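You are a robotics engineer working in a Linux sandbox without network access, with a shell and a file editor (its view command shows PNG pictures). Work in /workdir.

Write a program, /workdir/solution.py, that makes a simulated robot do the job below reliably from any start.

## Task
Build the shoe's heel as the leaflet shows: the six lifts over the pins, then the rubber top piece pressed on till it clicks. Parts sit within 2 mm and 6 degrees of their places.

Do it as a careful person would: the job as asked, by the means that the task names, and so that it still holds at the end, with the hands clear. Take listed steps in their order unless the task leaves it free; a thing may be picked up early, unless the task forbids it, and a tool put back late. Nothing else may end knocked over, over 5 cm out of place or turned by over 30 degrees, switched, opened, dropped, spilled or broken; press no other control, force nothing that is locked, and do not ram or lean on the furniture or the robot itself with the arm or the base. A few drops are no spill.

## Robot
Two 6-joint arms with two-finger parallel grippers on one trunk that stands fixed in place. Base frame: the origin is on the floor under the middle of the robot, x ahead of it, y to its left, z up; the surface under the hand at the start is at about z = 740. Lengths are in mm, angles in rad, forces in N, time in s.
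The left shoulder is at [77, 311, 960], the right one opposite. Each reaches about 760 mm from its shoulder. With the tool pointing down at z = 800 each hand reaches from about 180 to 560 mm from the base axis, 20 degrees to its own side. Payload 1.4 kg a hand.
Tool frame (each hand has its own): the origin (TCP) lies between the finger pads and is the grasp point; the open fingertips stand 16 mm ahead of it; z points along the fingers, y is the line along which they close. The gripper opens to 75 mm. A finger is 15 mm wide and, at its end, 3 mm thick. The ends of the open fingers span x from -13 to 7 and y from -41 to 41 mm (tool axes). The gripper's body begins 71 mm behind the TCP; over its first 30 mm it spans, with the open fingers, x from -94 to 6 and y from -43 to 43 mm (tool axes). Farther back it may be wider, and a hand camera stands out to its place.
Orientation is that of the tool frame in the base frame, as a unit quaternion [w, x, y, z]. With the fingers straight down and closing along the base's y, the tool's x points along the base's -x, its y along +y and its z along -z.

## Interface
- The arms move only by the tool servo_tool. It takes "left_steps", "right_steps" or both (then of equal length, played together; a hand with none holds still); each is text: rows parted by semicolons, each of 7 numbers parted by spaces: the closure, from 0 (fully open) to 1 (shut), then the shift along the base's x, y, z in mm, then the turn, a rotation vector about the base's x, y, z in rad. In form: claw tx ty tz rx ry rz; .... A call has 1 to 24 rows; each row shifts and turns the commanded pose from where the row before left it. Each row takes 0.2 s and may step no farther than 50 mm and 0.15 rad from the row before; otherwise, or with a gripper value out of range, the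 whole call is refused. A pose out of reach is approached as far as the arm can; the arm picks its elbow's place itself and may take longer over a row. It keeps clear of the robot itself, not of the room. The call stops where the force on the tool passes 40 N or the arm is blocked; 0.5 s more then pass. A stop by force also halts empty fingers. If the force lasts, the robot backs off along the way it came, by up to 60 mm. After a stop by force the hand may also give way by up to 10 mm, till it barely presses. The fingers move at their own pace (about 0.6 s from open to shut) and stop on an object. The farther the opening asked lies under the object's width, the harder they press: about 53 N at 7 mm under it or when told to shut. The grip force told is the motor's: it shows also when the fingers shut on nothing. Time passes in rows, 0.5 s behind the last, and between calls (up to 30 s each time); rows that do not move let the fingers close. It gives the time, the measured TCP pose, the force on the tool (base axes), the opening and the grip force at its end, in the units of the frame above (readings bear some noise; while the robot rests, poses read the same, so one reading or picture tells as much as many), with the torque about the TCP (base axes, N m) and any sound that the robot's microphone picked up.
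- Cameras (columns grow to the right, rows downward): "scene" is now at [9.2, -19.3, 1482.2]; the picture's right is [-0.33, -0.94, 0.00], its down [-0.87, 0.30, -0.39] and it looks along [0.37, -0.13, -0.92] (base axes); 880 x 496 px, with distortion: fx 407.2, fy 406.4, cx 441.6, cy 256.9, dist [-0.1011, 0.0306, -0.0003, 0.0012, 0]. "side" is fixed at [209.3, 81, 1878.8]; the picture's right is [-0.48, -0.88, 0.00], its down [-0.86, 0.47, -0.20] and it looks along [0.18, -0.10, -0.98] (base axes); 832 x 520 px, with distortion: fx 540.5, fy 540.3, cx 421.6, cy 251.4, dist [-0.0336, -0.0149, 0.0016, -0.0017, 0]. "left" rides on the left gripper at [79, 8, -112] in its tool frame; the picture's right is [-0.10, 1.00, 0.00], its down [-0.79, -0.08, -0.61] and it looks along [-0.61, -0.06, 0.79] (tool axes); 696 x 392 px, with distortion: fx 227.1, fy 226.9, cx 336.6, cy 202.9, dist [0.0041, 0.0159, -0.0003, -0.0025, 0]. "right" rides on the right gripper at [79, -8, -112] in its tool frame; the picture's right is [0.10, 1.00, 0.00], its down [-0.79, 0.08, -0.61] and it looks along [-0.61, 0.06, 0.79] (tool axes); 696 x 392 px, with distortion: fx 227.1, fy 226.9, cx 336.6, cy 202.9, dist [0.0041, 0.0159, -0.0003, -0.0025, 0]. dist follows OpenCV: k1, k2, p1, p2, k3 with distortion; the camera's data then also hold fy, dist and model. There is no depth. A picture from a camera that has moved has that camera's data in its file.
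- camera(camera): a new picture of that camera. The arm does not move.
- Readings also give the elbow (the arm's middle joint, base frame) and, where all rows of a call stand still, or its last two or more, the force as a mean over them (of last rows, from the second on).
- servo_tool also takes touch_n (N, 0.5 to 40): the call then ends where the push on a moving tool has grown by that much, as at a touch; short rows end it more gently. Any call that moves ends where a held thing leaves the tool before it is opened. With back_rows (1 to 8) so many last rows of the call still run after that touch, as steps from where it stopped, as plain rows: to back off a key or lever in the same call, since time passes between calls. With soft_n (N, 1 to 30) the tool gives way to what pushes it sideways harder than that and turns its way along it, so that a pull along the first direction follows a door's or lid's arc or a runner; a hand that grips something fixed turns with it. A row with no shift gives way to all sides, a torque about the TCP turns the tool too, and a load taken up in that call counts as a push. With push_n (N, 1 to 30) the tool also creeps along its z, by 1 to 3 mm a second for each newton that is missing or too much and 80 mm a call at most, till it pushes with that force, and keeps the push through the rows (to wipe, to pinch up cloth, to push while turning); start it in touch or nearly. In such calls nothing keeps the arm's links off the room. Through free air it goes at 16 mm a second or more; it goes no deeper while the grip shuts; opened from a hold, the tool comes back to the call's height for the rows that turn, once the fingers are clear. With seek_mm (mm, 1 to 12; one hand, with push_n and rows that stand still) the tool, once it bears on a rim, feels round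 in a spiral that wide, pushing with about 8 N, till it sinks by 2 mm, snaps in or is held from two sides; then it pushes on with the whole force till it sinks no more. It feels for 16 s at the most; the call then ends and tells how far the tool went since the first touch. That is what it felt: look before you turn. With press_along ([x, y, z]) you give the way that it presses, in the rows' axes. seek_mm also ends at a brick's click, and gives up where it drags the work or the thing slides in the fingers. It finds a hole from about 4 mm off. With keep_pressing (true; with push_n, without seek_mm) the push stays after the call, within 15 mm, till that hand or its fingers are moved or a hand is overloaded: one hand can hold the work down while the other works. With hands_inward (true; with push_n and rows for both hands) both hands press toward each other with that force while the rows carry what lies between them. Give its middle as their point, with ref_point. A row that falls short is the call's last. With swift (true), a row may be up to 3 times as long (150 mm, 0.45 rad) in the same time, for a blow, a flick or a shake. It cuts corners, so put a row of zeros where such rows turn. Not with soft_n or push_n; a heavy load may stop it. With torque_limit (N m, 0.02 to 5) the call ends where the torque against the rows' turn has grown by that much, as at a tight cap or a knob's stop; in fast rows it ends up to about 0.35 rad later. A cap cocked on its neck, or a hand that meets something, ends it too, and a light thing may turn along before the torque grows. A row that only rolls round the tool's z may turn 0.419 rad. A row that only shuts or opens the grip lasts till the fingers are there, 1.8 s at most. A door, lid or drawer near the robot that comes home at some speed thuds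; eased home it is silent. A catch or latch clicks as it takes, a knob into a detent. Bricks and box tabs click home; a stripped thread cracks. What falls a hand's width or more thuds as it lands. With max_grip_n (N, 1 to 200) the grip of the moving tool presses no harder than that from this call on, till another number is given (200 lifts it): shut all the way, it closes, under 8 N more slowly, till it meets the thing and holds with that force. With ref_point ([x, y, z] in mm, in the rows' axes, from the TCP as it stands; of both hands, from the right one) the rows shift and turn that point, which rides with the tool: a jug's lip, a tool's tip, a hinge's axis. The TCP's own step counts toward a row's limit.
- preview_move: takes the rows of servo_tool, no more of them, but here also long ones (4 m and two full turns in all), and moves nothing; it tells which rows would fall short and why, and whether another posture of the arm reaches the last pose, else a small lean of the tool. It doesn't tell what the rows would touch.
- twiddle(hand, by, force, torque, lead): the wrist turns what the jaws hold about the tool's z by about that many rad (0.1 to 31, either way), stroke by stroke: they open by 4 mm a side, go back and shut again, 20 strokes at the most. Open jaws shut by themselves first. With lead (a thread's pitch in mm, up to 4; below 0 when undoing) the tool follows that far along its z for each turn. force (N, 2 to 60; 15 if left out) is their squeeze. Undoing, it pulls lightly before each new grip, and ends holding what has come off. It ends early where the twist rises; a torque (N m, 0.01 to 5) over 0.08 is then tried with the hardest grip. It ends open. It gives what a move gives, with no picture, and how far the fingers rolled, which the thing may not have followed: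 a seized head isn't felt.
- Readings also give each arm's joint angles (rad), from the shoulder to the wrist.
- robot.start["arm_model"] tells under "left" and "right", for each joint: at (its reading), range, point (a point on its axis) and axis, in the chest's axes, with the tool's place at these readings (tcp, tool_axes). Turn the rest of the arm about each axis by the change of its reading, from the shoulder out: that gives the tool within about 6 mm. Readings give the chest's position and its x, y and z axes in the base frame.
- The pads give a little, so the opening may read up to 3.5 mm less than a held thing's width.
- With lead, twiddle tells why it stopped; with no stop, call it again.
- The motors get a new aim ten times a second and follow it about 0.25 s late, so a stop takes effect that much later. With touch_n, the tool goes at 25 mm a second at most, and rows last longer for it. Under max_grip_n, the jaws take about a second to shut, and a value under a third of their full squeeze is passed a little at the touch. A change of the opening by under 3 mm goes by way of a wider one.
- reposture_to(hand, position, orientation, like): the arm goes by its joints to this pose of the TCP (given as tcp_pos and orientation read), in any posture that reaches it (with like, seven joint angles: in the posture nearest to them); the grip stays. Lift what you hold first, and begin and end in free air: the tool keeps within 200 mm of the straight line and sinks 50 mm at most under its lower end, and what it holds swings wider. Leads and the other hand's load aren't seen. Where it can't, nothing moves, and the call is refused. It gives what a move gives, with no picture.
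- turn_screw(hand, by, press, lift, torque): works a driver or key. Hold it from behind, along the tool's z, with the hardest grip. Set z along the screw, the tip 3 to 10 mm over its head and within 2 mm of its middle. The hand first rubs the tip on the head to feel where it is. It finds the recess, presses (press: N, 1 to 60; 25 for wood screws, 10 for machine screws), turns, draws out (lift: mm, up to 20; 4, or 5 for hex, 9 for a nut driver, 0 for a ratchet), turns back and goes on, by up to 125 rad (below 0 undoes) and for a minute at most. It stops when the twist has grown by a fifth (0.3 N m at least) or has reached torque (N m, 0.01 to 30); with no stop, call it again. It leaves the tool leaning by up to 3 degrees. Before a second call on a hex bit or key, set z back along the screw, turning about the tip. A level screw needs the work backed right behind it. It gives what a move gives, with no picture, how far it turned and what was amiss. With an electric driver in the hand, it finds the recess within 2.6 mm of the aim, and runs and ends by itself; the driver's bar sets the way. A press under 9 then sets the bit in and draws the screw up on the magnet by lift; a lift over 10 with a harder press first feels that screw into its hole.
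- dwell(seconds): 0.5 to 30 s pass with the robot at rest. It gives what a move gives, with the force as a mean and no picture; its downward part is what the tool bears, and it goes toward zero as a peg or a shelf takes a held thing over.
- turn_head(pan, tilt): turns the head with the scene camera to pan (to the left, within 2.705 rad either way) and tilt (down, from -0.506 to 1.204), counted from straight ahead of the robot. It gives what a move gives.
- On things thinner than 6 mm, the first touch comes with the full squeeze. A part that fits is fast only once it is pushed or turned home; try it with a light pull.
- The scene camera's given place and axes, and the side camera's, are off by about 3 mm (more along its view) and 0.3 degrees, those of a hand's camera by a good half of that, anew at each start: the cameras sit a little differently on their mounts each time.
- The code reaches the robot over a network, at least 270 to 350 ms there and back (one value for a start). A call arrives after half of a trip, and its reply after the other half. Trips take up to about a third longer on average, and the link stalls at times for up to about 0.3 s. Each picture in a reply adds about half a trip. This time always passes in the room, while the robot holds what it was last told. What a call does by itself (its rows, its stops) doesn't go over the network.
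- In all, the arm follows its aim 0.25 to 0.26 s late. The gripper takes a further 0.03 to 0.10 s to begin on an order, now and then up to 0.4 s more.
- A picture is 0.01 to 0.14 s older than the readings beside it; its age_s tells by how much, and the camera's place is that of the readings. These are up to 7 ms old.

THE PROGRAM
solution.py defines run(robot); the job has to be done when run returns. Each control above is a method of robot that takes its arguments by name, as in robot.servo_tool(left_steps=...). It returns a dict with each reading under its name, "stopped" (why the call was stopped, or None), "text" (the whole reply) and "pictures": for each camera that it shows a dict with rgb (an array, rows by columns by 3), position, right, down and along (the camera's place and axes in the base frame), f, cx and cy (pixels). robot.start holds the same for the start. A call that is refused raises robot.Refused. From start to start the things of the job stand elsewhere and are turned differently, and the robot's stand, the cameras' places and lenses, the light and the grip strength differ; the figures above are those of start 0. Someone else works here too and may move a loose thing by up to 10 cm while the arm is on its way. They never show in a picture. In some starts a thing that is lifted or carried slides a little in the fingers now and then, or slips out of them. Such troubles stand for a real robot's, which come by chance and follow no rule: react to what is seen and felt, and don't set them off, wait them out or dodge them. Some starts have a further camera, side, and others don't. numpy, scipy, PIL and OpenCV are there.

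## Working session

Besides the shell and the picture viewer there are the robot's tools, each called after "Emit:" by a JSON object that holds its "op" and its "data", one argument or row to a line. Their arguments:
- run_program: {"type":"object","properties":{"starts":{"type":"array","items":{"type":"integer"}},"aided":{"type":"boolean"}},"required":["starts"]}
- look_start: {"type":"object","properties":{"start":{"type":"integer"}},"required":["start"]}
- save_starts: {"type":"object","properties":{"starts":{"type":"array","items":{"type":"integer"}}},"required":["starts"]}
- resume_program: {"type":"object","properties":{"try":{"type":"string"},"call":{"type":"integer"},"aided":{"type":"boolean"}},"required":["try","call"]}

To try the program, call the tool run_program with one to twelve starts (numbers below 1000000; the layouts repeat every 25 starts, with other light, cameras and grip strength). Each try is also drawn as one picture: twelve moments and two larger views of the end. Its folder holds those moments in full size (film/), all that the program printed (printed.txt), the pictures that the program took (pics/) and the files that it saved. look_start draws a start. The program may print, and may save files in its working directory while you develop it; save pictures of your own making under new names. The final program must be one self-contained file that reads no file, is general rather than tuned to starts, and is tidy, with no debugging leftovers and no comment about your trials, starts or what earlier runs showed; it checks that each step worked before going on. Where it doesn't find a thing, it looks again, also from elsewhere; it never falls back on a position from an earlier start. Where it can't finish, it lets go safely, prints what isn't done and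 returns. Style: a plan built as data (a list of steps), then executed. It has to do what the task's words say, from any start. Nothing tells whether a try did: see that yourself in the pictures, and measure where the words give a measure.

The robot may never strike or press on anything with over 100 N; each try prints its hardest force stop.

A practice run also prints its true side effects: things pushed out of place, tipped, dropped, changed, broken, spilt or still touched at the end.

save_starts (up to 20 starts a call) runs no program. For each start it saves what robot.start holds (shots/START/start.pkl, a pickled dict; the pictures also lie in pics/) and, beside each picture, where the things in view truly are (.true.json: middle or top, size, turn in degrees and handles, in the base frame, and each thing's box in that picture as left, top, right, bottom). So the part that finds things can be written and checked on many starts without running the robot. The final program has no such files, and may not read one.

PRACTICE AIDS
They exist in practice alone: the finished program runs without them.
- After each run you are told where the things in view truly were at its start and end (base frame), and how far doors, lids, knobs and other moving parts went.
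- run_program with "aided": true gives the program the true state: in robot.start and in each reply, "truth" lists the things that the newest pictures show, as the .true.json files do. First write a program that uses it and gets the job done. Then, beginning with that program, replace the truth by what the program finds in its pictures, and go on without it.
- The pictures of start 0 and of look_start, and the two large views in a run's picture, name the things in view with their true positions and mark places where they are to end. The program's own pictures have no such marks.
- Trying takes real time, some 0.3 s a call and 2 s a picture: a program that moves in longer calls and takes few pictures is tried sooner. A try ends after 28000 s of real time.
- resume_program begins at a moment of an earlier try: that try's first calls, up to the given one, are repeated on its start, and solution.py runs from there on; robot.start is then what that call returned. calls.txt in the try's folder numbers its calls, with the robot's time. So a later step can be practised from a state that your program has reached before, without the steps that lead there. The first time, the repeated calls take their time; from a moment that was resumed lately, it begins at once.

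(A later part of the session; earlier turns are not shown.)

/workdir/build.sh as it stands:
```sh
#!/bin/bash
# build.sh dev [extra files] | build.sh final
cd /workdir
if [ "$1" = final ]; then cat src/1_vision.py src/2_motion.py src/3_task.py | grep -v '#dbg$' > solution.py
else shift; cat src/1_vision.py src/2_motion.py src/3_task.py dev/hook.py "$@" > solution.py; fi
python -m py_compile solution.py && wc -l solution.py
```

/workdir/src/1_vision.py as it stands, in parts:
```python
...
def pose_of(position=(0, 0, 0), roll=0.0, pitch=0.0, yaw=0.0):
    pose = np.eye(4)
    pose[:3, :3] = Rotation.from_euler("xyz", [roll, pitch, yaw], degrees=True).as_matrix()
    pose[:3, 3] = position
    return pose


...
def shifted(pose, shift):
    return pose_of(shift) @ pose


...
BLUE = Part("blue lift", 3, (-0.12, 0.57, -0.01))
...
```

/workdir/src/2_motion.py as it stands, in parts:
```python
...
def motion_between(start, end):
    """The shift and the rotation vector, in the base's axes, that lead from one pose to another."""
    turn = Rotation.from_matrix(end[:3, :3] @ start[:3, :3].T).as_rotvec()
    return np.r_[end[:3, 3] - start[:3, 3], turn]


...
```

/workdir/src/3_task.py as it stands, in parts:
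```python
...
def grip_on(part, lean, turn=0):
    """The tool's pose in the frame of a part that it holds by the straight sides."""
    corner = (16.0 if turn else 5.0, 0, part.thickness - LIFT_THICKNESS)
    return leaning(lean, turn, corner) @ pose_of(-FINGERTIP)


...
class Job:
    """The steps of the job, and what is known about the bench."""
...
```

```bash
cd /workdir; for f in extract dv t3 t4 t_survey t_mount t_dry mont; do echo "#### $f"; cat dev/$f.py; done; ls runs shots tmp
```

```text
#### extract
# replay a run offline and collect the inputs of measure/sight/check
import sys,pickle,io,contextlib,time
for run_ in sys.argv[1:]:
    G={}; src=open(f'/workdir/runs/{run_}/solution.py').read(); exec(src,G)
    p=G['Proxy'](None,f'/workdir/runs/{run_}/log.pkl',10**6); Job=G['Job']; D=[]
    def wrap(name):
        f=getattr(Job,name)
        def g(s,*a,**k):
            arm=a[0] if name=='sight' else s.right; part=a[1] if name=='sight' else a[0]
            d=dict(kind=name,caller=sys._getframe(1).f_code.co_name,call=p.count+1,side=arm.side,reading=arm.reading,err=arm.camera_error.copy(),layer=part.layer,heel0=s.heel,hold0=arm.hold,n=len(s.shoe.stack),args=a[2:],kw=k,scene=s.shoe_pose)
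            try: r=f(s,*a,**k)
            finally:
                n_,k_,r_=p.log[min(d['call'],len(p.log)-1)]
                if n_=='camera': d.update(pic=r_['pictures'][arm.side],truth=r_.get('truth'),heel=s.heel,hold=arm.hold); D.append(d)
            if name=='sight': d['pose']=r
            return r
        setattr(Job,name,g)
    for n in ('measure','sight','check'): wrap(n)
    t=time.time()
    with contextlib.redirect_stdout(io.StringIO()): G['_run'](p)
    print(run_,len(D),p.count,'%.0fs'%(time.time()-t)); pickle.dump(D,open(f'/workdir/tmp/ex_{run_}.pkl','wb'))
#### dv
exec(open('/workdir/src/1_vision.py').read()); exec(open('/workdir/src/2_motion.py').read())
import pickle, json, time, sys
sys.path.insert(0,'/workdir/dev'); from mont import grid
np.set_printoptions(precision=2,suppress=True,linewidth=170)
def fmt(T): return '%s %s'%(T[:3,3],angles_of(T).round(1))
def fake(side,reading):
    a=Arm.__new__(Arm); a.side=side; a.reading=reading; return a
def overlay(v,items,crop=None,sc=3,flip=True,reach=2):
    sets=[]
    for model,pose,B in items:
        E,px,n=visible_edges(v,model,pose,B); o,s=nearest_edges(v,px,n,E[:,7:],reach); sets.append((px,o,s))
    if crop is None:
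        al=np.vstack([s[0] for s in sets]); crop=(*np.maximum(al.min(0)-10,0).astype(int),*(al.max(0)+10).astype(int))
    im=cv2.resize((255*(v.rgb[crop[1]:crop[3],crop[0]:crop[2],::-1]/255)**0.8).astype(np.uint8),None,fx=sc,fy=sc,interpolation=cv2.INTER_CUBIC)
    for px,o,s in sets:
        for p,a,b in zip(px,o,s):
            q=(p-crop[:2]+.5)*sc-.5; cv2.circle(im,(int(round(q[0])),int(round(q[1]))),1,(255,255,0) if abs(a)<0.4 and b>2 else (0,255,255) if abs(a)<0.8 and b>2 else (0,0,255),-1)
    return np.ascontiguousarray(im[::-1,::-1]) if flip else im

def dview(d):
    a=fake(d['side'],d['reading']); v=View(d['pic']); v.eye+=a.tool[:3,:3]@d['err']; return v,a
#### t3
# threaded-state scatter of the measured relative position
exec(open('dev/dv.py').read())
RUNS=['010_start0']+[f'013_start{s}' for s in (1,2,3,4,5,12)]
def tipsof(S): return pose_of(transform(S,(0,0,40)),yaw=angles_of(S)[2])
def evaluate(prep=lambda v:v,verbose=False):
    R=np.full((len(RUNS),7,4,3),np.nan)
    for i,r in enumerate(RUNS):
        D=[d for d in pickle.load(open(f'tmp/ex_{r}.pkl','rb')) if d['kind']=='measure']; S=None; S0=None
        for k,d in enumerate(D):
            v,a=dview(d); v=prep(v); part=PARTS[d['layer']]; shoe=Shoe(); shoe.stack=list(PARTS[:d['n']])
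            f=refine(v,part,a.tool@d['hold'],(5,5,5,4,6,4)); P=f.pose; B=a.gripper()+[transform(P,part.body)]
            g=refine(v,shoe,d['heel'] if S is None else S,(3,3,3,2,2,2),B)
            t=[t for t in d['truth'] if t['name'].startswith(part.name.split()[0]) and 'tray' not in t['name']][0]
            if t['centre'][2]<885: continue
            S=g.pose
            if k==1: S0=S
            if t['centre'][2]<(901.5 if d['layer']==6 else 899.5) and t['tilt']<3:
                R[i,d['layer'],0]=(inverse(tipsof(S))@P)[:3,3]; R[i,d['layer'],1]=(inverse(tipsof(S0))@P)[:3,3]; R[i,d['layer'],2]=(inverse(tipsof(S0))@tipsof(S))[:3,3]; R[i,d['layer'],3]=f.support,g.support,0
    return R
def report(R):
    for j,n in enumerate(('refit','memory','heel drift')):
        for ax in (0,1):
            X=R[:,:,j,ax]; m=np.nanmean(X,0); Y=X-m; st=np.nanmean(Y,1)
            print(n,'xy'[ax],'by layer',m,'start means sd %.2f, rest sd %.2f, total %.2f'%(st.std(),np.nanstd(Y-st[:,None]),np.nanstd(Y)))
    print('support',np.nanmin(R[:,:,3,0],0),np.nanmin(R[:,:,3,1],0))
if __name__=='__main__':
    for g in (1,1.6,2.2):
        def prep(v): v.rgb=(110*(v.rgb/110)**g/g**0.5).astype(np.float32); return v
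        print('gamma',g); R=evaluate(prep); report(R)
        if g==1: print(R[:,:,0,0]); print(R[:,:,1,0])
#### t4
__name__='x'; exec(open('dev/t3.py').read())
for GAMMA,PINW,STACKW in eval(sys.argv[1]):
    print('--',GAMMA,PINW,STACKW); R=evaluate(); report(R)
#### t_survey
exec(open('/workdir/src/1_vision.py').read())
import pickle, json, time
np.set_printoptions(precision=1,suppress=True,linewidth=170)
for i in (0,1,6,7,11,13,15,26,27,50,51,4,12):
    s=pickle.load(open(f'shots/{i}/start.pkl','rb')); v=View(s['pictures']['scene']); t0=time.time()
    T={t['name'].split()[0]:t for t in json.load(open(f'shots/{i}/pics/000_scene.true.json'))['things'] if 'tray' not in t['name']}
    f=survey_shoe(v,Shoe()); t=T['upturned']; G=pose_of((*t['centre'][:2],SEAT_Z),yaw=t['yaw']+90)@pose_of((-91,0,0)); E=inverse(G)@f.pose
    print(i,'shoe %.2f'%f.support,E[:3,3],'%.1f'%angles_of(E)[2],end=' ')
    for p in PARTS:
        f=survey_part(v,p,[]); t=T[p.name.split()[0]]; G=pose_of((*t['centre'][:2],758),yaw=t['yaw']+90)@pose_of((-(29+p.back)/2,0,0)); E=inverse(G)@f.pose
        print(p.name[:3],'%.2f %.0f,%.0f,%.0f'%(f.support,np.linalg.norm(E[:2,3]),E[2,3],angles_of(E)[2]),end=' ')
    print('%.1fs'%(time.time()-t0))
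#### t_mount
exec(open('dev/dv.py').read())
D=[]
for i in list(range(16))+[25,26,27,28,50,51]:
    s=pickle.load(open(f'shots/{i}/start.pkl','rb')); row=[]
    for h in ('right','left'):
        v=View(s['pictures'][h]); T=fake(h,s).tool
        f=search(v,OpenFingers(),variations(v,T,(-3,0,3),(0,)),8,(3,3,3,.1,.1,.1)); row+=[*twist_between(T,f.pose)[:3],f.support]
    D.append(row); print(i,np.array(row))
D=np.array(D); print(D.mean(0),D.std(0))
s=pickle.load(open('shots/0/start.pkl','rb')); print(s.keys()); print(s['arm_model']['right'])
#### t_dry
exec(open('dev/dv.py').read()); exec(open('src/3_task.py').read())
class R: pass
for i in list(range(16)):
    r=R(); r.start=pickle.load(open(f'shots/{i}/start.pkl','rb')); j=Job(r)
    tr={}
    for c in ('scene','side','left','right'):
        try: tr.update({t['name'].split()[0]:t for t in (lambda d:d if isinstance(d,list) else d['things'])(json.load(open(f'shots/{i}/pics/000_{c}.true.json')))})
        except FileNotFoundError: pass
    t=tr['upturned']; S=pose_of((*t['centre'][:2],859),yaw=t['yaw']+90)@pose_of((-92,0,0)); j.shoe_pose=S
    for lean in range(20,48,4):
        if all(j.right.reaches(S@pose_of((15,0,z))@grip_on(BROWN,lean)) for z in (0,75)): break
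    out=[]
    t0=time.time()
    for p in PARTS:
        t=tr.get(p.name.split()[0])
        if not t: out.append('?'); continue
        P=pose_of((*t['centre'][:2],758),yaw=t['yaw']+90)
        if j.can_work_at(j.right,P@grip_on(p,lean)): out.append('R%.0f'%j.clearance(P@grip_on(p,lean))); continue
        out.append('L'+str([l for l in (0,10,20,30,40) if j.can_work_at(j.left,P@grip_on(p,l))]))
    Q=pose_of((320,0,740),yaw=angles_of(S)[2])
    print(i,fmt(S),lean,*out,'| spot',j.can_work_at(j.right,Q@grip_on(p,lean)),[l for l in (0,10,20,30,40) if j.can_work_at(j.left,Q@grip_on(p,l))],'%.1fs'%(time.time()-t0))
#### mont
import sys, cv2, numpy as np
def grid(l,n):
    h=max(i.shape[0] for i in l); w=max(i.shape[1] for i in l)
    l=[cv2.copyMakeBorder(i,0,h-i.shape[0],0,w-i.shape[1],0) for i in l]
    while len(l)%n: l.append(np.zeros_like(l[0]))
    return np.vstack([np.hstack(l[i:i+n]) for i in range(0,len(l),n)])
if __name__=='__main__':
    out,n,sc,crop=sys.argv[1],int(sys.argv[2]),float(sys.argv[3]),sys.argv[4]
    l=[]
    for f in sys.argv[5:]:
        im=cv2.imread(f)
        if crop!='-':
            a=list(map(int,crop.split(','))); im=im[a[1]:a[3],a[0]:a[2]]
        if 'left' in f or 'right' in f: im=im[::-1,::-1]
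        im=cv2.resize(im,None,fx=sc,fy=sc,interpolation=cv2.INTER_CUBIC)
        cv2.putText(im,f.split('/')[-1][:-4],(3,14),0,0.5,(0,255,255),1)
        l.append(im)
    cv2.imwrite(out,grid(l,n))
runs:
004_start12
005_start0
006_start0
007_start0
008_start0
009_start0
010_start0
011_start0
012_start1
012_start2
013_start1
013_start12
013_start2
013_start3
013_start4
013_start5

shots:
0
1
10
11
12
13
14
15
2
25
26
27
28
3
4
5
50
51
6
7
8
9

tmp:
1_vision_v1.py
a.png
b.png
c.png
e1.txt
ex_010_start0.pkl
ex_013_start1.pkl
ex_013_start12.pkl
ex_013_start2.pkl
ex_013_start3.pkl
ex_013_start4.pkl
ex_013_start5.pkl
m.py
o1.txt
o2.txt
shoeT.pkl
shoefit.pkl
```

View /workdir/start0/pics/000_scene.png

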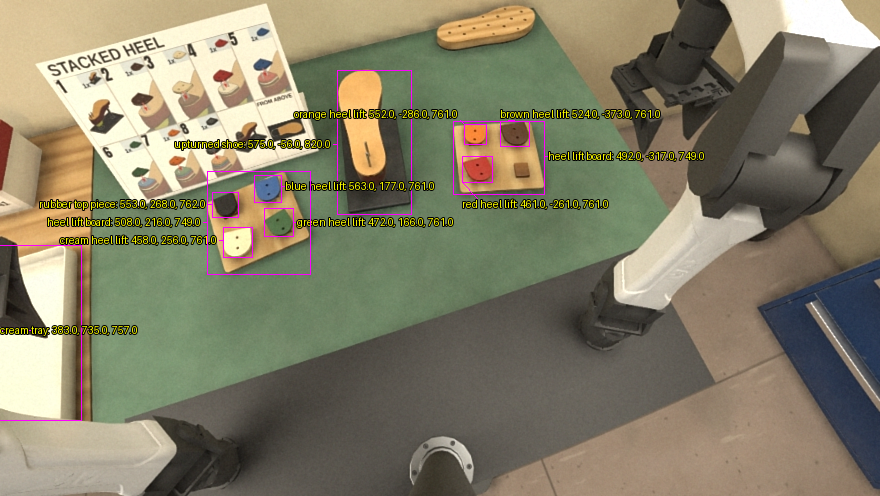

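```bash
cd /workdir; export OMP_NUM_THREADS=1 OPENBLAS_NUM_THREADS=1; ls runs/013_start1 runs/013_start1/film; (python dev/t_survey.py > tmp/o1.txt &  python dev/t_mount.py > tmp/o2.txt; wait); cat tmp/o1.txt; cat tmp/o2.txt | cut -c1-400
```

```text
runs/013_start1:
calls.txt
film
film.png
log.pkl
out.txt
pics
printed.txt
solution.py

runs/013_start1/film:
00_0s.png
01_46s.png
02_88s.png
03_154s.png
04_240s.png
05_367s.png
06_497s.png
07_573s.png
08_702s.png
09_849s.png
10_1029s.png
11_1118s.png
0 shoe 0.86 [ 4.2 -0.9  4.2] 0.1 bro 0.95 8,-0,1 cre 0.52 5,5,0 red 0.86 7,0,-0 blu 0.87 6,1,-1 gre 0.83 7,-1,0 ora 0.62 11,1,1 rub 0.76 9,0,0 2.6s
1 shoe 0.87 [1.2 1.3 2.2] 0.2 bro 0.95 3,-1,-1 cre 0.63 2,3,0 red 0.86 2,0,-0 blu 0.94 2,2,1 gre 0.91 2,0,0 ora 0.58 7,1,2 rub 0.77 2,1,0 2.2s
6 shoe 0.88 [1.7 5.8 1.7] 0.2 bro 0.95 7,2,-1 cre 0.60 5,4,0 red 0.93 7,1,-0 blu 0.90 7,1,0 gre 0.89 7,-1,-0 ora 0.67 8,2,8 rub 0.74 8,0,-0 2.7s
7 shoe 0.86 [ 1.2 -3.8  1.1] 0.2 bro 0.90 3,2,-1 cre 0.58 6,1,0 red 0.87 4,1,-1 blu 0.85 5,-1,1 gre 0.87 5,-0,0 ora 0.69 9,-0,7 rub 0.73 5,-0,-1 2.8s
11 shoe 0.87 [5.8 3.3 1.7] 0.2 bro 0.89 5,1,-0 cre 0.64 6,2,1 red 0.84 6,-1,0 blu 0.91 7,0,1 gre 0.85 7,-1,-0 ora 0.64 9,1,3 rub 0.75 8,1,1 2.5s
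13 shoe 0.84 [-0.4  4.6 -1. ] 0.9 bro 0.94 7,1,-0 cre 0.61 6,1,1 red 0.94 5,-0,0 blu 0.90 6,1,1 gre 0.85 5,0,1 ora 0.63 6,2,7 rub 0.75 6,-1,1 2.7s
15 shoe 0.85 [-2.7  2.2 -0.1] 0.6 bro 0.92 6,0,-0 cre 0.57 4,2,1 red 0.90 5,0,0 blu 0.83 4,1,0 gre 0.84 4,-0,0 ora 0.71 3,2,9 rub 0.80 4,-0,0 2.5s
26 shoe 0.88 [ 3.5 -2.6  1.6] 0.2 bro 0.91 3,0,0 cre 0.61 5,2,0 red 0.87 3,1,0 blu 0.91 5,0,2 gre 0.90 5,-1,0 ora 0.59 7,1,2 rub 0.78 4,0,1 2.3s
27 shoe 0.86 [-1.   2.3 -1.1] 0.4 bro 0.92 4,-0,1 cre 0.57 7,2,1 red 0.91 5,1,0 blu 0.84 6,-0,-0 gre 0.85 5,-1,-0 ora 0.62 1,1,-1 rub 0.83 6,-0,1 2.4s
50 shoe 0.85 [-0.2  3.   1. ] 0.2 bro 0.90 5,-1,0 cre 0.57 2,1,1 red 0.90 5,0,-0 blu 0.86 3,0,-1 gre 0.88 3,-1,0 ora 0.55 5,3,-1 rub 0.78 4,-0,1 2.4s
51 shoe 0.87 [-4.5  4.4 -1. ] 0.4 bro 0.88 10,-1,0 cre 0.61 6,3,1 red 0.86 8,-0,-1 blu 0.90 6,0,1 gre 0.91 6,0,1 ora 0.56 6,1,-0 rub 0.77 7,1,1 2.3s
4 shoe 0.87 [ 0.5 -2.   3.1] -0.2 bro 0.26 999,2,136 cre 0.62 3,2,1 red 0.00 538,-758,-31 blu 0.88 3,0,1 gre 0.85 3,0,0 ora 0.00 602,-758,-7 rub 0.73 3,1,0 2.3s
12 shoe 0.64 [-2.7  3.5  0.9] 0.5 bro 0.89 2,-2,-0 cre 0.62 4,1,1 red 0.00 533,-758,-14 blu 0.87 4,0,1 gre 0.87 4,0,1 ora 0.00 614,-758,10 rub 0.69 4,-1,0 2.3s
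0 [-2.33  0.4   4.44  0.84 -0.18 -1.   -0.96  0.8 ]
1 [ 2.71  0.1  -0.91  0.81 -1.49  1.19  0.9   0.84]
2 [-0.05 -1.7  -0.06  0.76 -1.35  1.5   2.99  0.58]
3 [-1.73 -1.75 -0.2   0.83 -1.32  1.01  2.    0.83]
4 [-0.77  0.04  0.88  0.68  0.31 -1.04  0.84  0.81]
5 [-0.23 -0.1   0.14  0.8  -1.05  0.77  0.77  0.82]
6 [ 2.04 -1.39  0.68  0.85 -2.3   0.97  2.28  0.77]
7 [ 0.74  0.24 -1.31  0.83  0.22  2.1   0.21  0.83]
8 [-1.79 -1.27  0.72  0.79 -0.47 -1.   -1.28  0.73]
9 [ 0.99 -0.81  0.07  0.76  0.26  0.54 -0.89  0.84]
10 [ 1.15 -1.65 -0.29  0.83 -1.56 -1.66  0.34  0.78]
11 [ 1.33 -0.47  0.41  0.83  1.19  1.34 -3.38  0.81]
12 [ 0.38 -0.89 -0.93  0.82 -1.2   0.47  2.62  0.81]
13 [ 0.51 -0.05 -0.28  0.83 -0.33 -1.56  1.9   0.8 ]
14 [-0.19 -1.19  1.56  0.84 -0.38 -1.44  2.81  0.81]
15 [ 0.03  0.66  1.08  0.84 -2.05  0.65  1.28  0.83]
25 [ 1.45 -1.12  1.56  0.75  0.85 -0.88  0.96  0.69]
26 [-1.16 -2.02  3.19  0.84  1.37 -0.54  0.64  0.84]
27 [ 1.6  -1.33 -1.    0.85  1.02 -0.1  -2.75  0.78]
28 [-1.26  0.17  1.27  0.79 -1.41 -0.01  3.86  0.81]
50 [ 1.91  1.02 -2.14  0.83  0.01 -0.6  -0.63  0.7 ]
51 [-0.27  1.41  1.25  0.81  1.64 -0.41  2.4   0.84]
[ 0.23 -0.53  0.46  0.81 -0.37  0.01  0.77  0.79] [1.33 0.95 1.44 0.04 1.12 1.07 1.81 0.06]
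dict_keys(['stopped', 'text', 't', 'left_tcp_pos', 'left_orientation', 'left_contact_force', 'left_moment', 'left_gripper_width', 'left_grasp_force', 'left_joint angles', 'left_elbow', 'right_tcp_pos', 'right_orientation', 'right_contact_force', 'right_moment', 'right_gripper_width', 'right_grasp_force', 'right_joint angles', 'right_elbow', 'chest position', 'chest axes', 'head pan, tilt', 'pictur
{'at': [-0.56426, 0.08639, 0.0, 1.57062, 1.47428, 1.58284, -0.56269], 'range': [[-2.58309, 3.01942], [-1.53589, 2.05949], [0.0, 0.0], [0.03491, 3.05433], [-1.53589, 1.53589], [0.03491, 3.10669], [-2.05949, 2.05949]], 'point': [[60.0, -300.0, -40.9], [76.9, -310.7, 0.0], [76.9, -310.7, 0.0], [96.2, -322.9, 263.0], [306.8, -456.2, 301.7], [340.8, -477.7, 228.1], [307.5, -457.2, 192.4]], 'axis': [[0.
```

```bash
cd /workdir; export OMP_NUM_THREADS=1 OPENBLAS_NUM_THREADS=1; grep -n -E "SETBACK|OFF|relay|==" runs/013_start1/out.txt | head -90; ls shots/*/pics/*side.png | wc -l
```

```text
1:== prepare None call 0
4:== find_shoe None call 6
7:== fetch brown lift call 8
12:== carry brown lift call 17
16:== thread brown lift call 20
24:== seat brown lift call 24
29:== check brown lift call 30
32:== fetch cream lift call 33
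34:relay left 0 [ 6.11  0.   17.43] [180.  20. 180.] [320.   0. 740.] [  0.    0.  -14.8]
45:== carry cream lift call 64
49:== thread cream lift call 67
108:== seat cream lift call 117
113:== check cream lift call 123
116:== fetch red lift call 126
122:== carry red lift call 136
126:== thread red lift call 139
181:== seat red lift call 185
186:== check red lift call 191
189:== fetch blue lift call 194
191:relay left 0 [ 6.11  0.   17.43] [180.  20. 180.] [320.   0. 740.] [  0.    0.  -14.8]
198:   OFF AIM [-12.15  21.24  28.5    0.1    0.09   0.04]
200:SETBACK 221 the right arm stopped: stopped in row 7 (right hand): the force on the tool passed its limit at 42 N (the readings are from after the stop) (hand on the robot's body); the commanded pose is now the measured one
201:== fetch blue lift call 225
204:   OFF AIM [ 2.41  2.02  7.51  0.   -0.04  0.  ]
210:   OFF AIM [-3.16 -5.78 -8.32 -0.02  0.01 -0.  ]
211:== carry blue lift call 237
215:== thread blue lift call 240
239:== seat blue lift call 259
244:== check blue lift call 265
247:== fetch green lift call 268
249:relay left 0 [ 6.11  0.   17.43] [180.  20. 180.] [320.   0. 740.] [  0.    0.  -14.8]
262:== carry green lift call 301
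266:== thread green lift call 304
292:== seat green lift call 325
297:== check green lift call 331
300:== fetch orange lift call 334
305:== carry orange lift call 343
309:== thread orange lift call 346
365:== seat orange lift call 393
370:== check orange lift call 399
373:== fetch rubber top piece call 402
375:relay left 0 [ 6.11  0.   19.93] [180.  20. 180.] [320.   0. 740.] [  0.    0.  -14.8]
389:== carry rubber top piece call 437
393:== thread rubber top piece call 440
468:SETBACK 507 the rubber top piece does not go onto the pins
469:   OFF AIM [-0.67  2.48  8.41  0.01  0.    0.  ]
470:   OFF AIM [-5.47 17.18 32.11  0.09  0.08  0.07]
472:   OFF AIM [  3.2  -10.5  -31.9   -0.05  -0.05  -0.05]
473:   OFF AIM [ 3.3  -7.7  -8.4  -0.05 -0.04 -0.  ]
474:== fetch rubber top piece call 519
477:   OFF AIM [-8.3   5.85 55.73  0.04 -0.03  0.02]
483:   OFF AIM [-1.6   1.57  8.37 -0.   -0.    0.01]
484:SETBACK 531 the rubber top piece is not held by its sides
485:== fetch rubber top piece call 535
488:   OFF AIM [-7.15 10.8  58.27  0.05 -0.04  0.01]
494:   OFF AIM [-2.89 -0.05  8.73  0.   -0.01  0.  ]
495:SETBACK 547 the rubber top piece is not held by its sides
496:== fetch rubber top piece call 551
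499:   OFF AIM [-7.62 10.33 56.31  0.03 -0.03  0.01]
505:   OFF AIM [-1.81  2.12  8.92  0.01 -0.01  0.  ]
506:SETBACK 563 the rubber top piece is not held by its sides
507:== fetch rubber top piece call 567
510:   OFF AIM [-6.73 13.36 58.02  0.04 -0.04  0.02]
516:   OFF AIM [-2.69 -0.54  7.7  -0.   -0.01 -0.  ]
517:SETBACK 579 the rubber top piece is not held by its sides
22
```

View /workdir/runs/013_start1/film.png

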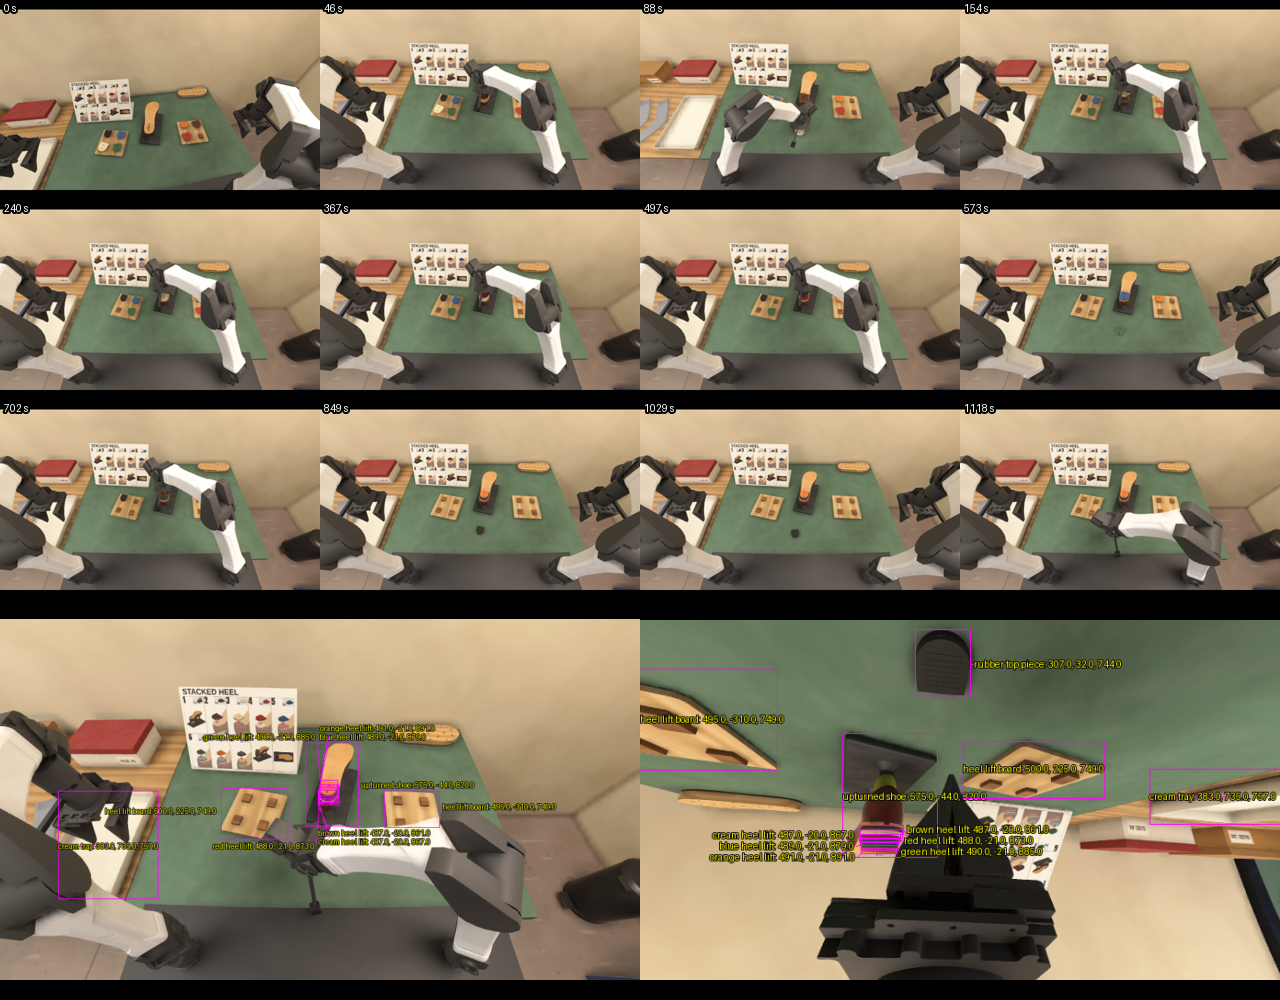

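```bash
cd /workdir; cat > dev/exp5.py <<'EOF'

def EXP(robot):
    job=Job(robot); arm=job.right
    def rows(poses):
        out=[]; a=arm.aim
        for p in poses: out.append(" ".join(f"{v:.5f}" for v in (0,*motion_between(a,p)))); a=p
        return "; ".join(out)
    for lean in (20,32,40):
      for yaw,y in ((-15,0),(15,0),(0,-150)):
        poses=[pose_of((x,y,740),yaw=yaw)@grip_on(BLUE,lean) for x in range(400,219,-10)]
        poses=[shifted(poses[0],(0,0,200))]+poses
        r=robot.preview_move(right_steps=rows(poses))
        print(lean,yaw,y,{k:v for k,v in r.items() if k not in('text','pictures')} if lean==20 and yaw==-15 else '',r['text'][:700])
EOF
./build.sh dev dev/exp5.py
```

```text
997 solution.py
```

Emit:
{"op": "run_program", "data": {
  "starts": [1],
  "aided": true
}}

```text
start 1: the program ran to its end; ended at 3 s after 9 calls; force stops 0; side effects: none; picture: runs/014_start1/film.png
truly, at the start (base frame, mm): upturned shoe middle [575.0, -44.0, 820.0], turned -105.0 degrees; brown heel lift middle [539.0, -359.0, 761.0], turned -85.0 degrees; cream heel lift middle [466.0, 280.0, 761.0], turned -115.0 degrees; red heel lift middle [454.0, -261.0, 761.0], turned -78.0 degrees; blue heel lift middle [537.0, 169.0, 761.0], turned -108.0 degrees; green heel lift middle [449.0, 190.0, 761.0], turned -93.0 degrees; orange heel lift middle [548.0, -268.0, 761.0], turned -102.0 degrees; rubber top piece middle [560.0, 259.0, 762.0], turned -103.0 degrees; heel lift board middle [495.0, -310.0, 749.0], turned -93.0 degrees; cream tray middle [383.0, 735.0, 757.0], turned -90.0 degrees; heel lift board middle [500.0, 225.0, 749.0], turned -103.0 degrees
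truly, at the end (base frame, mm): upturned shoe middle [575.0, -44.0, 820.0], turned -105.0 degrees; brown heel lift middle [539.0, -359.0, 761.0], turned -85.0 degrees; cream heel lift middle [466.0, 280.0, 761.0], turned -115.0 degrees; red heel lift middle [454.0, -261.0, 761.0], turned -78.0 degrees; blue heel lift middle [537.0, 169.0, 761.0], turned -108.0 degrees; green heel lift middle [449.0, 190.0, 761.0], turned -93.0 degrees; orange heel lift middle [548.0, -268.0, 761.0], turned -102.0 degrees; rubber top piece middle [560.0, 259.0, 762.0], turned -103.0 degrees; heel lift board middle [495.0, -310.0, 749.0], turned -93.0 degrees; cream tray middle [383.0, 735.0, 757.0], turned -90.0 degrees; heel lift board middle [500.0, 225.0, 749.0], turned -103.0 degrees

end: calls 9 t 0.0
```

```bash
cd /workdir; cat runs/014_start1/out.txt | cut -c1-900
```

```text
20 -15 0 {'stopped': None, 'right hand would fall short': "row 13, 14, 15, 16, 17, 18, 19, 20 (row 13: the arm would meet the robot's body; short by 4.0 mm and 0.0 rad; no clear posture reaches the last pose from here; it does with the tool turned by [0.14, 0.506, 0.0] rad about the base axes)", 'truth': [{'name': 'upturned shoe', 'centre': [575.0, -44.0, 820.0], 'size': [130.0, 260.0, 159.0], 'yaw': -105.0, 'tilt': 0, 'foot_top_z': [740.0, 899.0]}, {'name': 'brown heel lift', 'centre': [539.0, -359.0, 761.0], 'size': [58.0, 60.0, 6.0], 'yaw': -85.0, 'tilt': 0, 'foot_top_z': [758.0, 764.0]}, {'name': 'cream heel lift', 'centre': [466.0, 280.0, 761.0], 'size': [56.0, 58.0, 6.0], 'yaw': -115.0, 'tilt': 0, 'foot_top_z': [758.0, 764.0]}, {'name': 'red heel lift', 'centre': [454.0, -261.0, 761.0], 'size': [53.0, 56.0, 6.0], 'yaw': -78.0, 'tilt': 0, 'foot_top_z': [758.0, 764.0]}, {'name': 'blu
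20 15 0  right hand would fall short: row 14, 15, 16, 17, 18, 19, 20 (row 14: the arm would meet the robot's body; short by 11.0 mm and 0.0 rad; no clear posture reaches the last pose from here; it does with the tool turned by [-0.14, 0.506, 0.0] rad about the base axes)
20 0 -150  right hand would fall short: row 13, 14, 15, 16, 17, 18, 19, 20 (row 13: the arm would meet the robot's body; short by 6.0 mm and 0.0 rad; no clear posture reaches the last pose from here; it does with the tool turned by [0.0, 0.524, 0.0] rad about the base axes)
32 -15 0  right hand would fall short: row 12, 13, 14, 15, 16, 17, 18, 19, 20 (row 12: the arm would meet the robot's body; short by 11.0 mm and 0.0 rad; no clear posture reaches the last pose from here; it does with the tool turned by [0.14, 0.506, 0.0] rad about the base axes)
32 15 0  right hand would fall short: row 12, 13, 14, 15, 16, 17, 18, 19, 20 (row 12: the arm would meet the robot's body; short by 9.0 mm and 0.0 rad; no clear posture reaches the last pose from here; it does with the tool turned by [-0.14, 0.506, 0.0] rad about the base axes)
32 0 -150  right hand would fall short: row 11, 12, 13, 14, 15, 16, 17, 18, 19, 20 (row 11: the arm would meet the robot's body; short by 4.0 mm and 0.0 rad; no clear posture reaches the last pose from here; it does with the tool turned by [0.0, 0.524, 0.0] rad about the base axes)
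40 -15 0  right hand would fall short: row 11, 12, 13, 14, 15, 16, 17, 18, 19, 20 (row 11: the arm would meet the robot's body; short by 8.0 mm and 0.0 rad; no clear posture reaches the last pose from here)
40 15 0  right hand would fall short: row 11, 12, 13, 14, 15, 16, 17, 18, 19, 20 (row 11: the arm would meet the robot's body; short by 5.0 mm and 0.0 rad; no clear posture reaches the last pose from here)
40 0 -150  right hand would fall short: row 11, 12, 13, 14, 15, 16, 17, 18, 19, 20 (row 11: the arm would meet the robot's body; short by 10.0 mm and 0.0 rad; no clear posture reaches the last pose from here)
```

```bash
cd /workdir; for s in 1 2 3 4 5 12; do echo "--- $s"; grep -A1 "== carry" runs/013_start$s/out.txt | grep hold | cut -c1-120; done; cat runs/013_start3/out.txt | head -90 | cut -c1-150
```

```text
--- 1
  hold 56.4 [0.88 0.74 0.91] [ 1.6 -0.2 -0.1] 0.84 tip [ 4.54 -0.88 -0.73]
  hold 54.0 [-0.29  1.01  0.34] [-0.2 -0.3 -0.3] 0.78 tip [ 5.39 -0.32  0.15]
  hold 51.6 [0.94 0.91 0.83] [-0.2 -0.2 -0.3] 0.86 tip [ 4.26 -0.69 -0.55]
  hold 49.2 [0.78 1.78 0.64] [ 0.1  0.  -0.3] 0.85 tip [ 4.76 -0.94 -0.18]
  hold 46.8 [-0.21  1.54  0.49] [-0.6 -0.5 -0. ] 0.81 tip [ 5.69 -0.72  0.38]
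  hold 44.6 [1.72 1.22 1.55] [ 2.6 -0.1  0.1] 0.85 tip [ 4.25 -1.39 -1.3 ]
  hold 42.2 [0.09 0.78 0.29] [-0.4 -0.3 -0.2] 0.84 tip [ 4.49 -1.08  2.29]
--- 2
  hold 56.6 [0.42 0.36 1.08] [0.7 0.  0. ] 0.83 tip [ 5.11 -0.25 -0.  ]
  hold 54.3 [-0.29  0.33  0.21] [-0.1 -0.6  0.1] 0.76 tip [ 5.24 -0.57  0.08]
  hold 51.8 [-0.17  0.14  0.79] [ 0.7 -0.2  0.2] 0.83 tip [ 4.66 -0.32 -0.11]
  hold 49.3 [-1.4   0.4   0.36] [ 0.1  0.1 -0. ] 0.81 tip [ 7.04 -0.29 -0.09]
  hold 47.0 [-0.83 -0.15  0.06] [-0.1 -0.1  0.3] 0.78 tip [ 5.2  -0.24  0.98]
  hold 44.8 [0.33 0.92 1.94] [3.6 0.5 0.1] 0.82 tip [ 4.99 -0.57 -1.08]
  hold 42.3 [-0.4   0.92  0.37] [-0.2 -0.2 -0.1] 0.87 tip [ 4.88 -0.3   2.64]
--- 3
  hold 56.4 [ 0.33 -0.09  0.93] [0.9 0.  0.2] 0.80 tip [ 4.33 -0.08  0.04]
  hold 54.2 [-0.31 -0.33 -0.09] [-0.5 -1.2 -0.1] 0.76 tip [5.2  0.17 0.08]
  hold 51.8 [ 1.12 -0.28 -0.19] [-0.5 -0.1 -0.2] 0.84 tip [ 3.55  0.23 -0.43]
  hold 49.3 [-0.56  0.71 -0.34] [ 0.2  0.1 -0. ] 0.82 tip [ 5.61 -0.33  0.05]
  hold 46.8 [-0.41  0.62  0.44] [-0.1  0.2 -0.6] 0.75 tip [5.69 0.36 0.03]
  hold 44.6 [-0.38 -0.27  0.89] [1.  0.3 0.3] 0.81 tip [ 5.53  0.15 -0.68]
  hold 42.5 [0.75 0.3  0.05] [ 0.2 -0.1  0.1] 0.86 tip [4.99 0.11 3.  ]
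--- 4
  hold 56.7 [0.16 0.51 1.  ] [ 1.2  0.1 -0.1] 0.78 tip [ 4.44 -1.42 -1.39]
  hold 54.1 [-0.47  1.67  0.11] [ 0.3 -0.1  0.3] 0.74 tip [ 5.41 -0.74  0.63]
  hold 51.7 [-0.09  0.63  1.38] [-1.   0.2 -0.9] 0.75 tip [ 5.26 -0.76 -1.5 ]
  hold 49.4 [1.7  0.86 0.19] [ 0.1 -0.2 -0.3] 0.76 tip [ 3.79 -0.79  0.64]
  hold 47.1 [ 0.71  2.52 -0.43] [ 0.2 -0.4  0. ] 0.72 tip [ 4.54 -1.14  1.85]
  hold 44.7 [0.04 1.09 1.38] [ 2.3  0.5 -0.5] 0.76 tip [ 4.78 -0.88 -1.81]
  hold 44.5 [0.44 0.15 0.4 ] [-0.6  0.  -0.3] 0.82 tip [ 5.14 -0.69  0.36]
  hold 42.4 [1.56 0.37 0.12] [-0.3 -0.8 -0.9] 0.80 tip [ 3.8  -0.81  1.58]
  hold 42.4 [1.13 0.75 0.39] [-1.   0.1 -0.5] 0.81 tip [ 4.03 -1.28  2.39]
  hold 42.4 [ 0.74  0.83 -0.37] [-0.2 -0.1 -0.5] 0.80 tip [ 4.69 -1.19  1.91]
--- 5
  hold 56.6 [0.17 0.02 0.95] [-1.6  0.2 -1. ] 0.79 tip [ 4.3  -0.15 -1.55]
  hold 54.2 [-0.31  0.94  0.23] [-0.6 -0.2 -0.9] 0.74 tip [5.56 0.13 1.05]
  hold 51.9 [0.33 0.43 1.42] [-2.1  0.3 -1.2] 0.81 tip [ 4.62 -0.4  -0.69]
  hold 49.5 [0.56 1.62 0.23] [0.1 0.3 0.4] 0.78 tip [ 5.26 -0.62  1.28]
  hold 47.2 [-0.36  0.8   0.55] [0.3 0.7 0.3] 0.74 tip [ 6.32 -0.38  1.61]
  hold 44.5 [ 1.16 -0.51  0.87] [ 0.6  0.5 -0.7] 0.78 tip [ 4.6  -0.14 -0.75]
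  hold 42.5 [ 1.36  0.69 -0.34] [ 0.2  0.  -0.9] 0.80 tip [ 3.94 -1.08  2.58]
--- 12
  hold 56.6 [-0.17  0.61  2.13] [1.7 0.4 0.4] 0.69 tip [ 5.36 -0.19 -1.12]
  hold 54.2 [-1.54 -0.4  -0.29] [-0.5 -4.3 -0.5] 0.78 tip [ 6.32 -0.17  0.39]
  hold 51.8 [ 0.54 -0.08  1.74] [ 0.9  0.5 -0.3] 0.71 tip [ 3.88 -0.52 -1.37]
  hold 49.4 [0.46 1.07 0.7 ] [-0.6 -0.3 -0.8] 0.70 tip [ 5.4  -0.3   0.35]
  hold 47.2 [2.39 1.51 1.94] [-0.2  4.8 -0.3] 0.62 tip [ 4.15 -0.63  0.73]
  hold 44.8 [-1.04  0.29  2.99] [ 0.9  1.5 -0.5] 0.76 tip [ 6.13  0.08 -1.78]
  hold 42.4 [ 1.8  -0.15  0.07] [-0.6 -0.3  0.1] 0.79 tip [ 3.47 -0.66  2.37]
== prepare None call 0
mount right [1.65 1.13 0.81] 0.839039949301468
mount left [ 1.14 -1.39 -1.41] 0.8293214923683481
== find_shoe None call 6
shoe [487.25 -48.78 866.41] [-0.3  0.3 -5.7] 0.8933972020365792
lean 28
== fetch brown lift call 8
locate brown lift [ 530.78 -357.34  759.24] [ 0.   0.  10.6] 0.95 true [530.0, -351.0, 761.0] 11 0
  sight right [ 533.14 -347.2   757.03] [0.9 0.5 7.9] 0.85 tint 0.10 true [530.0, -351.0, 761.0] 11 0
  sight right [ 532.99 -347.85  756.54] [1.2 0.3 7.8] 0.82 tint 0.18 true [530.0, -351.0, 761.0] 11 0
   settle [-0.76 -1.1  -0.53]
   settle [-0.26 -0.2   0.97]
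== carry brown lift call 18
  hold 56.4 [ 0.33 -0.09  0.93] [0.9 0.  0.2] 0.80 tip [ 4.33 -0.08  0.04]
  heel [492.84 -43.77 860.44] [ 1.8  0.4 -8.5] 0.82
  rel [-6.34 -3.66 41.84] [-1.   0.1  3. ] true [482.0, -47.0, 944.0] -3 1
== thread brown lift call 21
   settle [-1.15  0.18 -3.46]
  hold 56.4 [-0.23 -0.05 -0.25] [ 0.  0. -0.] 0.82 tip [ 4.56 -0.03  0.3 ]
  heel [492.55 -43.74 860.17] [ 1.7  0.3 -8.3] 0.84
  rel [-1.12 -0.15  2.57] [-0.1  0.3 -0.2] true [488.0, -45.0, 905.0] -6 0
   settle [0.37 0.88 0.75]
   settle [ 0.27 -0.32  0.05]
   start [ 0.79 -0.28  4.06]
   feel [0.5 0. ] [ 1.14 -0.1  -9.76] [ 0.3 -0.4 -0.1]
== seat brown lift call 26
  hold 56.4 [-0.03  0.18 -0.12] [ 0.  -0.1  0.1] 0.75 tip [ 4.6  -0.21  0.41]
  heel [492.32 -43.42 859.85] [ 1.8  0.2 -8.2] 0.86
  rel [ 1.47 -0.16 -9.55] [ 0.1 -0.1  0.1] true [490.0, -46.0, 893.0] -5 0
  seat [  2.07  -0.24 -40.96] -40.0 [-2.1 -1.9 -0.3]
== check brown lift call 32
  heel [492.26 -44.12 860.47] [ 1.8 -0.2 -8.3] 0.84
  SEATED [ 1.78 -0.19 -1.43] [-0.3  0.6 -0.1] 0.71 tint 0.15 true [491.0, -46.0, 861.0] -5 0
== fetch cream lift call 35
locate cream lift [456.28 261.32 758.94] [-0.1  0.1 -7. ] 0.64 true [455.0, 262.0, 761.0] -7 0
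relay left 0 [ 6.11  0.   17.43] [180.  20. 180.] [320.   0. 740.] [ 0.   0.  -5.7]
  sight left [455.95 260.33 755.99] [-0.2  0.5 -5.9] 0.88 tint 0.03 true [455.0, 262.0, 761.0] -7 0
  sight left [455.96 260.35 756.11] [ 0.1  0.5 -5.7] 0.81 tint 0.06 true [455.0, 262.0, 761.0] -7 0
   settle [-0.7   0.7  -0.78]
   settle [-0.2  -0.2  -0.08]
  put down True [321.34  -0.37 742.35] [ 0.  -0.1 -5.8]
locate cream lift [313.57   0.84 757.96] [-0.   0.1 -7.8] 0.58 true [321.0, 4.0, 743.0] -8 0
  sight right [321.36   9.63 742.26] [  2.    0.7 -10.4] 0.77 tint 0.09 true [321.0, 4.0, 743.0] -8 0
  sight right [322.09   7.87 742.07] [  1.9   1.  -10.6] 0.76 tint 0.22 true [321.0, 4.0, 743.0] -8 0
   settle [1.1  0.04 0.79]
   settle [-0.2  -0.16  0.09]
== carry cream lift call 67
  hold 54.2 [-0.31 -0.33 -0.09] [-0.5 -1.2 -0.1] 0.76 tip [5.2  0.17 0.08]
  heel [492.95 -44.09 859.92] [ 1.8  0.2 -8.3] 0.81
  rel [-2.8  -1.43 18.29] [-0.4 -1.6 -0.2] true [487.0, -46.0, 920.0] -6 2
== thread cream lift call 70
   settle [-0.63  0.18 -0.39]
  hold 54.2 [-0.33  0.18 -0.23] [-0.1  0.2 -0.1] 0.81 tip [ 5.53 -0.01  0.33]
  heel [492.57 -43.76 860.13] [ 1.7  0.3 -8.3] 0.84
  rel [-0.69 -0.03  5.19] [-0.   0.4  0.1] true [490.0, -45.0, 907.0] -5 0
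   settle [-0.96 -0.06 -2.04]
   settle [-0.06  0.14  0.16]
   start [0.41 0.06 4.16]
   feel [0.5 0. ] [ 0.01  0.35 -9.74] [-1.5 -0.6 -0.6]
== seat cream lift call 75
  hold 54.2 [ 0.08 -0.27  0.31] [ 0.   0.  -0.2] 0.77 tip [5.44 0.28 0.02]
  heel [492.05 -43.28 860.08] [ 1.7  0.2 -8.3] 0.86
  rel [ 0.7  -0.31 -9.4 ] [-0.1 -0.  -0.3] true [491.0, -46.0, 892.0] -6 0
  seat [  1.4   -0.22 -34.42] -34.0 [-3.  -1.5 -1. ]
== check cream lift call 81
  heel [492.49 -43.91 860.11] [ 1.8 -0.1 -8.3] 0.84
  SEATED [ 0.62 -0.37 -0.18] [-0.1  1.2 -0.2] 0.77 tint 0.15 true [492.0, -46.0, 867.0] -6 0
== fetch red lift call 84
locate red lift [ 434.39 -268.37  758.54] [-0.  -0.1 17.4] 0.84 true [436.0, -262.0, 761.0] 18 0
  sight right [ 435.61 -258.6   756.41] [ 1.3  0.4 14.9] 0.88 tint 0.11 true [436.0, -262.0, 761.0] 18 0
  sight right [ 435.66 -259.55  756.52] [ 1.5  0.1 15. ] 0.87 tint 0.18 true [436.0, -262.0, 761.0] 18 0
   settle [ 1.33 -0.96  0.58]
   settle [-0.27 -0.16 -0.62]
== carry red lift call 94
  hold 51.8 [ 1.12 -0.28 -0.19] [-0.5 -0.1 -0.2] 0.84 tip [ 3.55  0.23 -0.43]
  heel [493.08 -43.81 859.92] [ 1.7  0.2 -8.3] 0.81
  rel [-0.9   0.57 19.69] [-0.4 -1.   0.1] true [490.0, -44.0, 922.0] -5 1
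== thread red lift call 97
   settle [0.41 0.27 0.83]
  hold 51.8 [-0.92  0.31 -0.37] [0.1 0.2 0.2] 0.82 tip [ 4.46 -0.1  -0.05]
  heel [492.47 -43.26 859.75] [ 1.7  0.3 -8.3] 0.81
  rel [0.09 0.04 6.64] [-0.2  0.2  0.2] true [491.0, -45.0, 908.0] -5 0
   settle [-0.34 -0.53  0.23]
   start [ 0.3  -0.54  4.23]
   feel [0.5 0. ] [  0.56   0.65 -10.68] [-2.4 -2.3 -1.6]
== seat red lift call 101
  hold 51.8 [ 0.41 -0.43  0.11] [-0.  -0.  -0.3] 0.76 tip [ 4.06  0.35 -0.16]
  heel [492.16 -43.18 859.93] [ 1.8  0.3 -8.3] 0.86
  rel [  1.28   0.23 -10.76] [-0.2 -0.4 -0.5] true [492.0, -46.0, 891.0] -6 0
  seat [  1.88   1.22 -29.07] -28.0 [-3.  -2.8  0.1]
```

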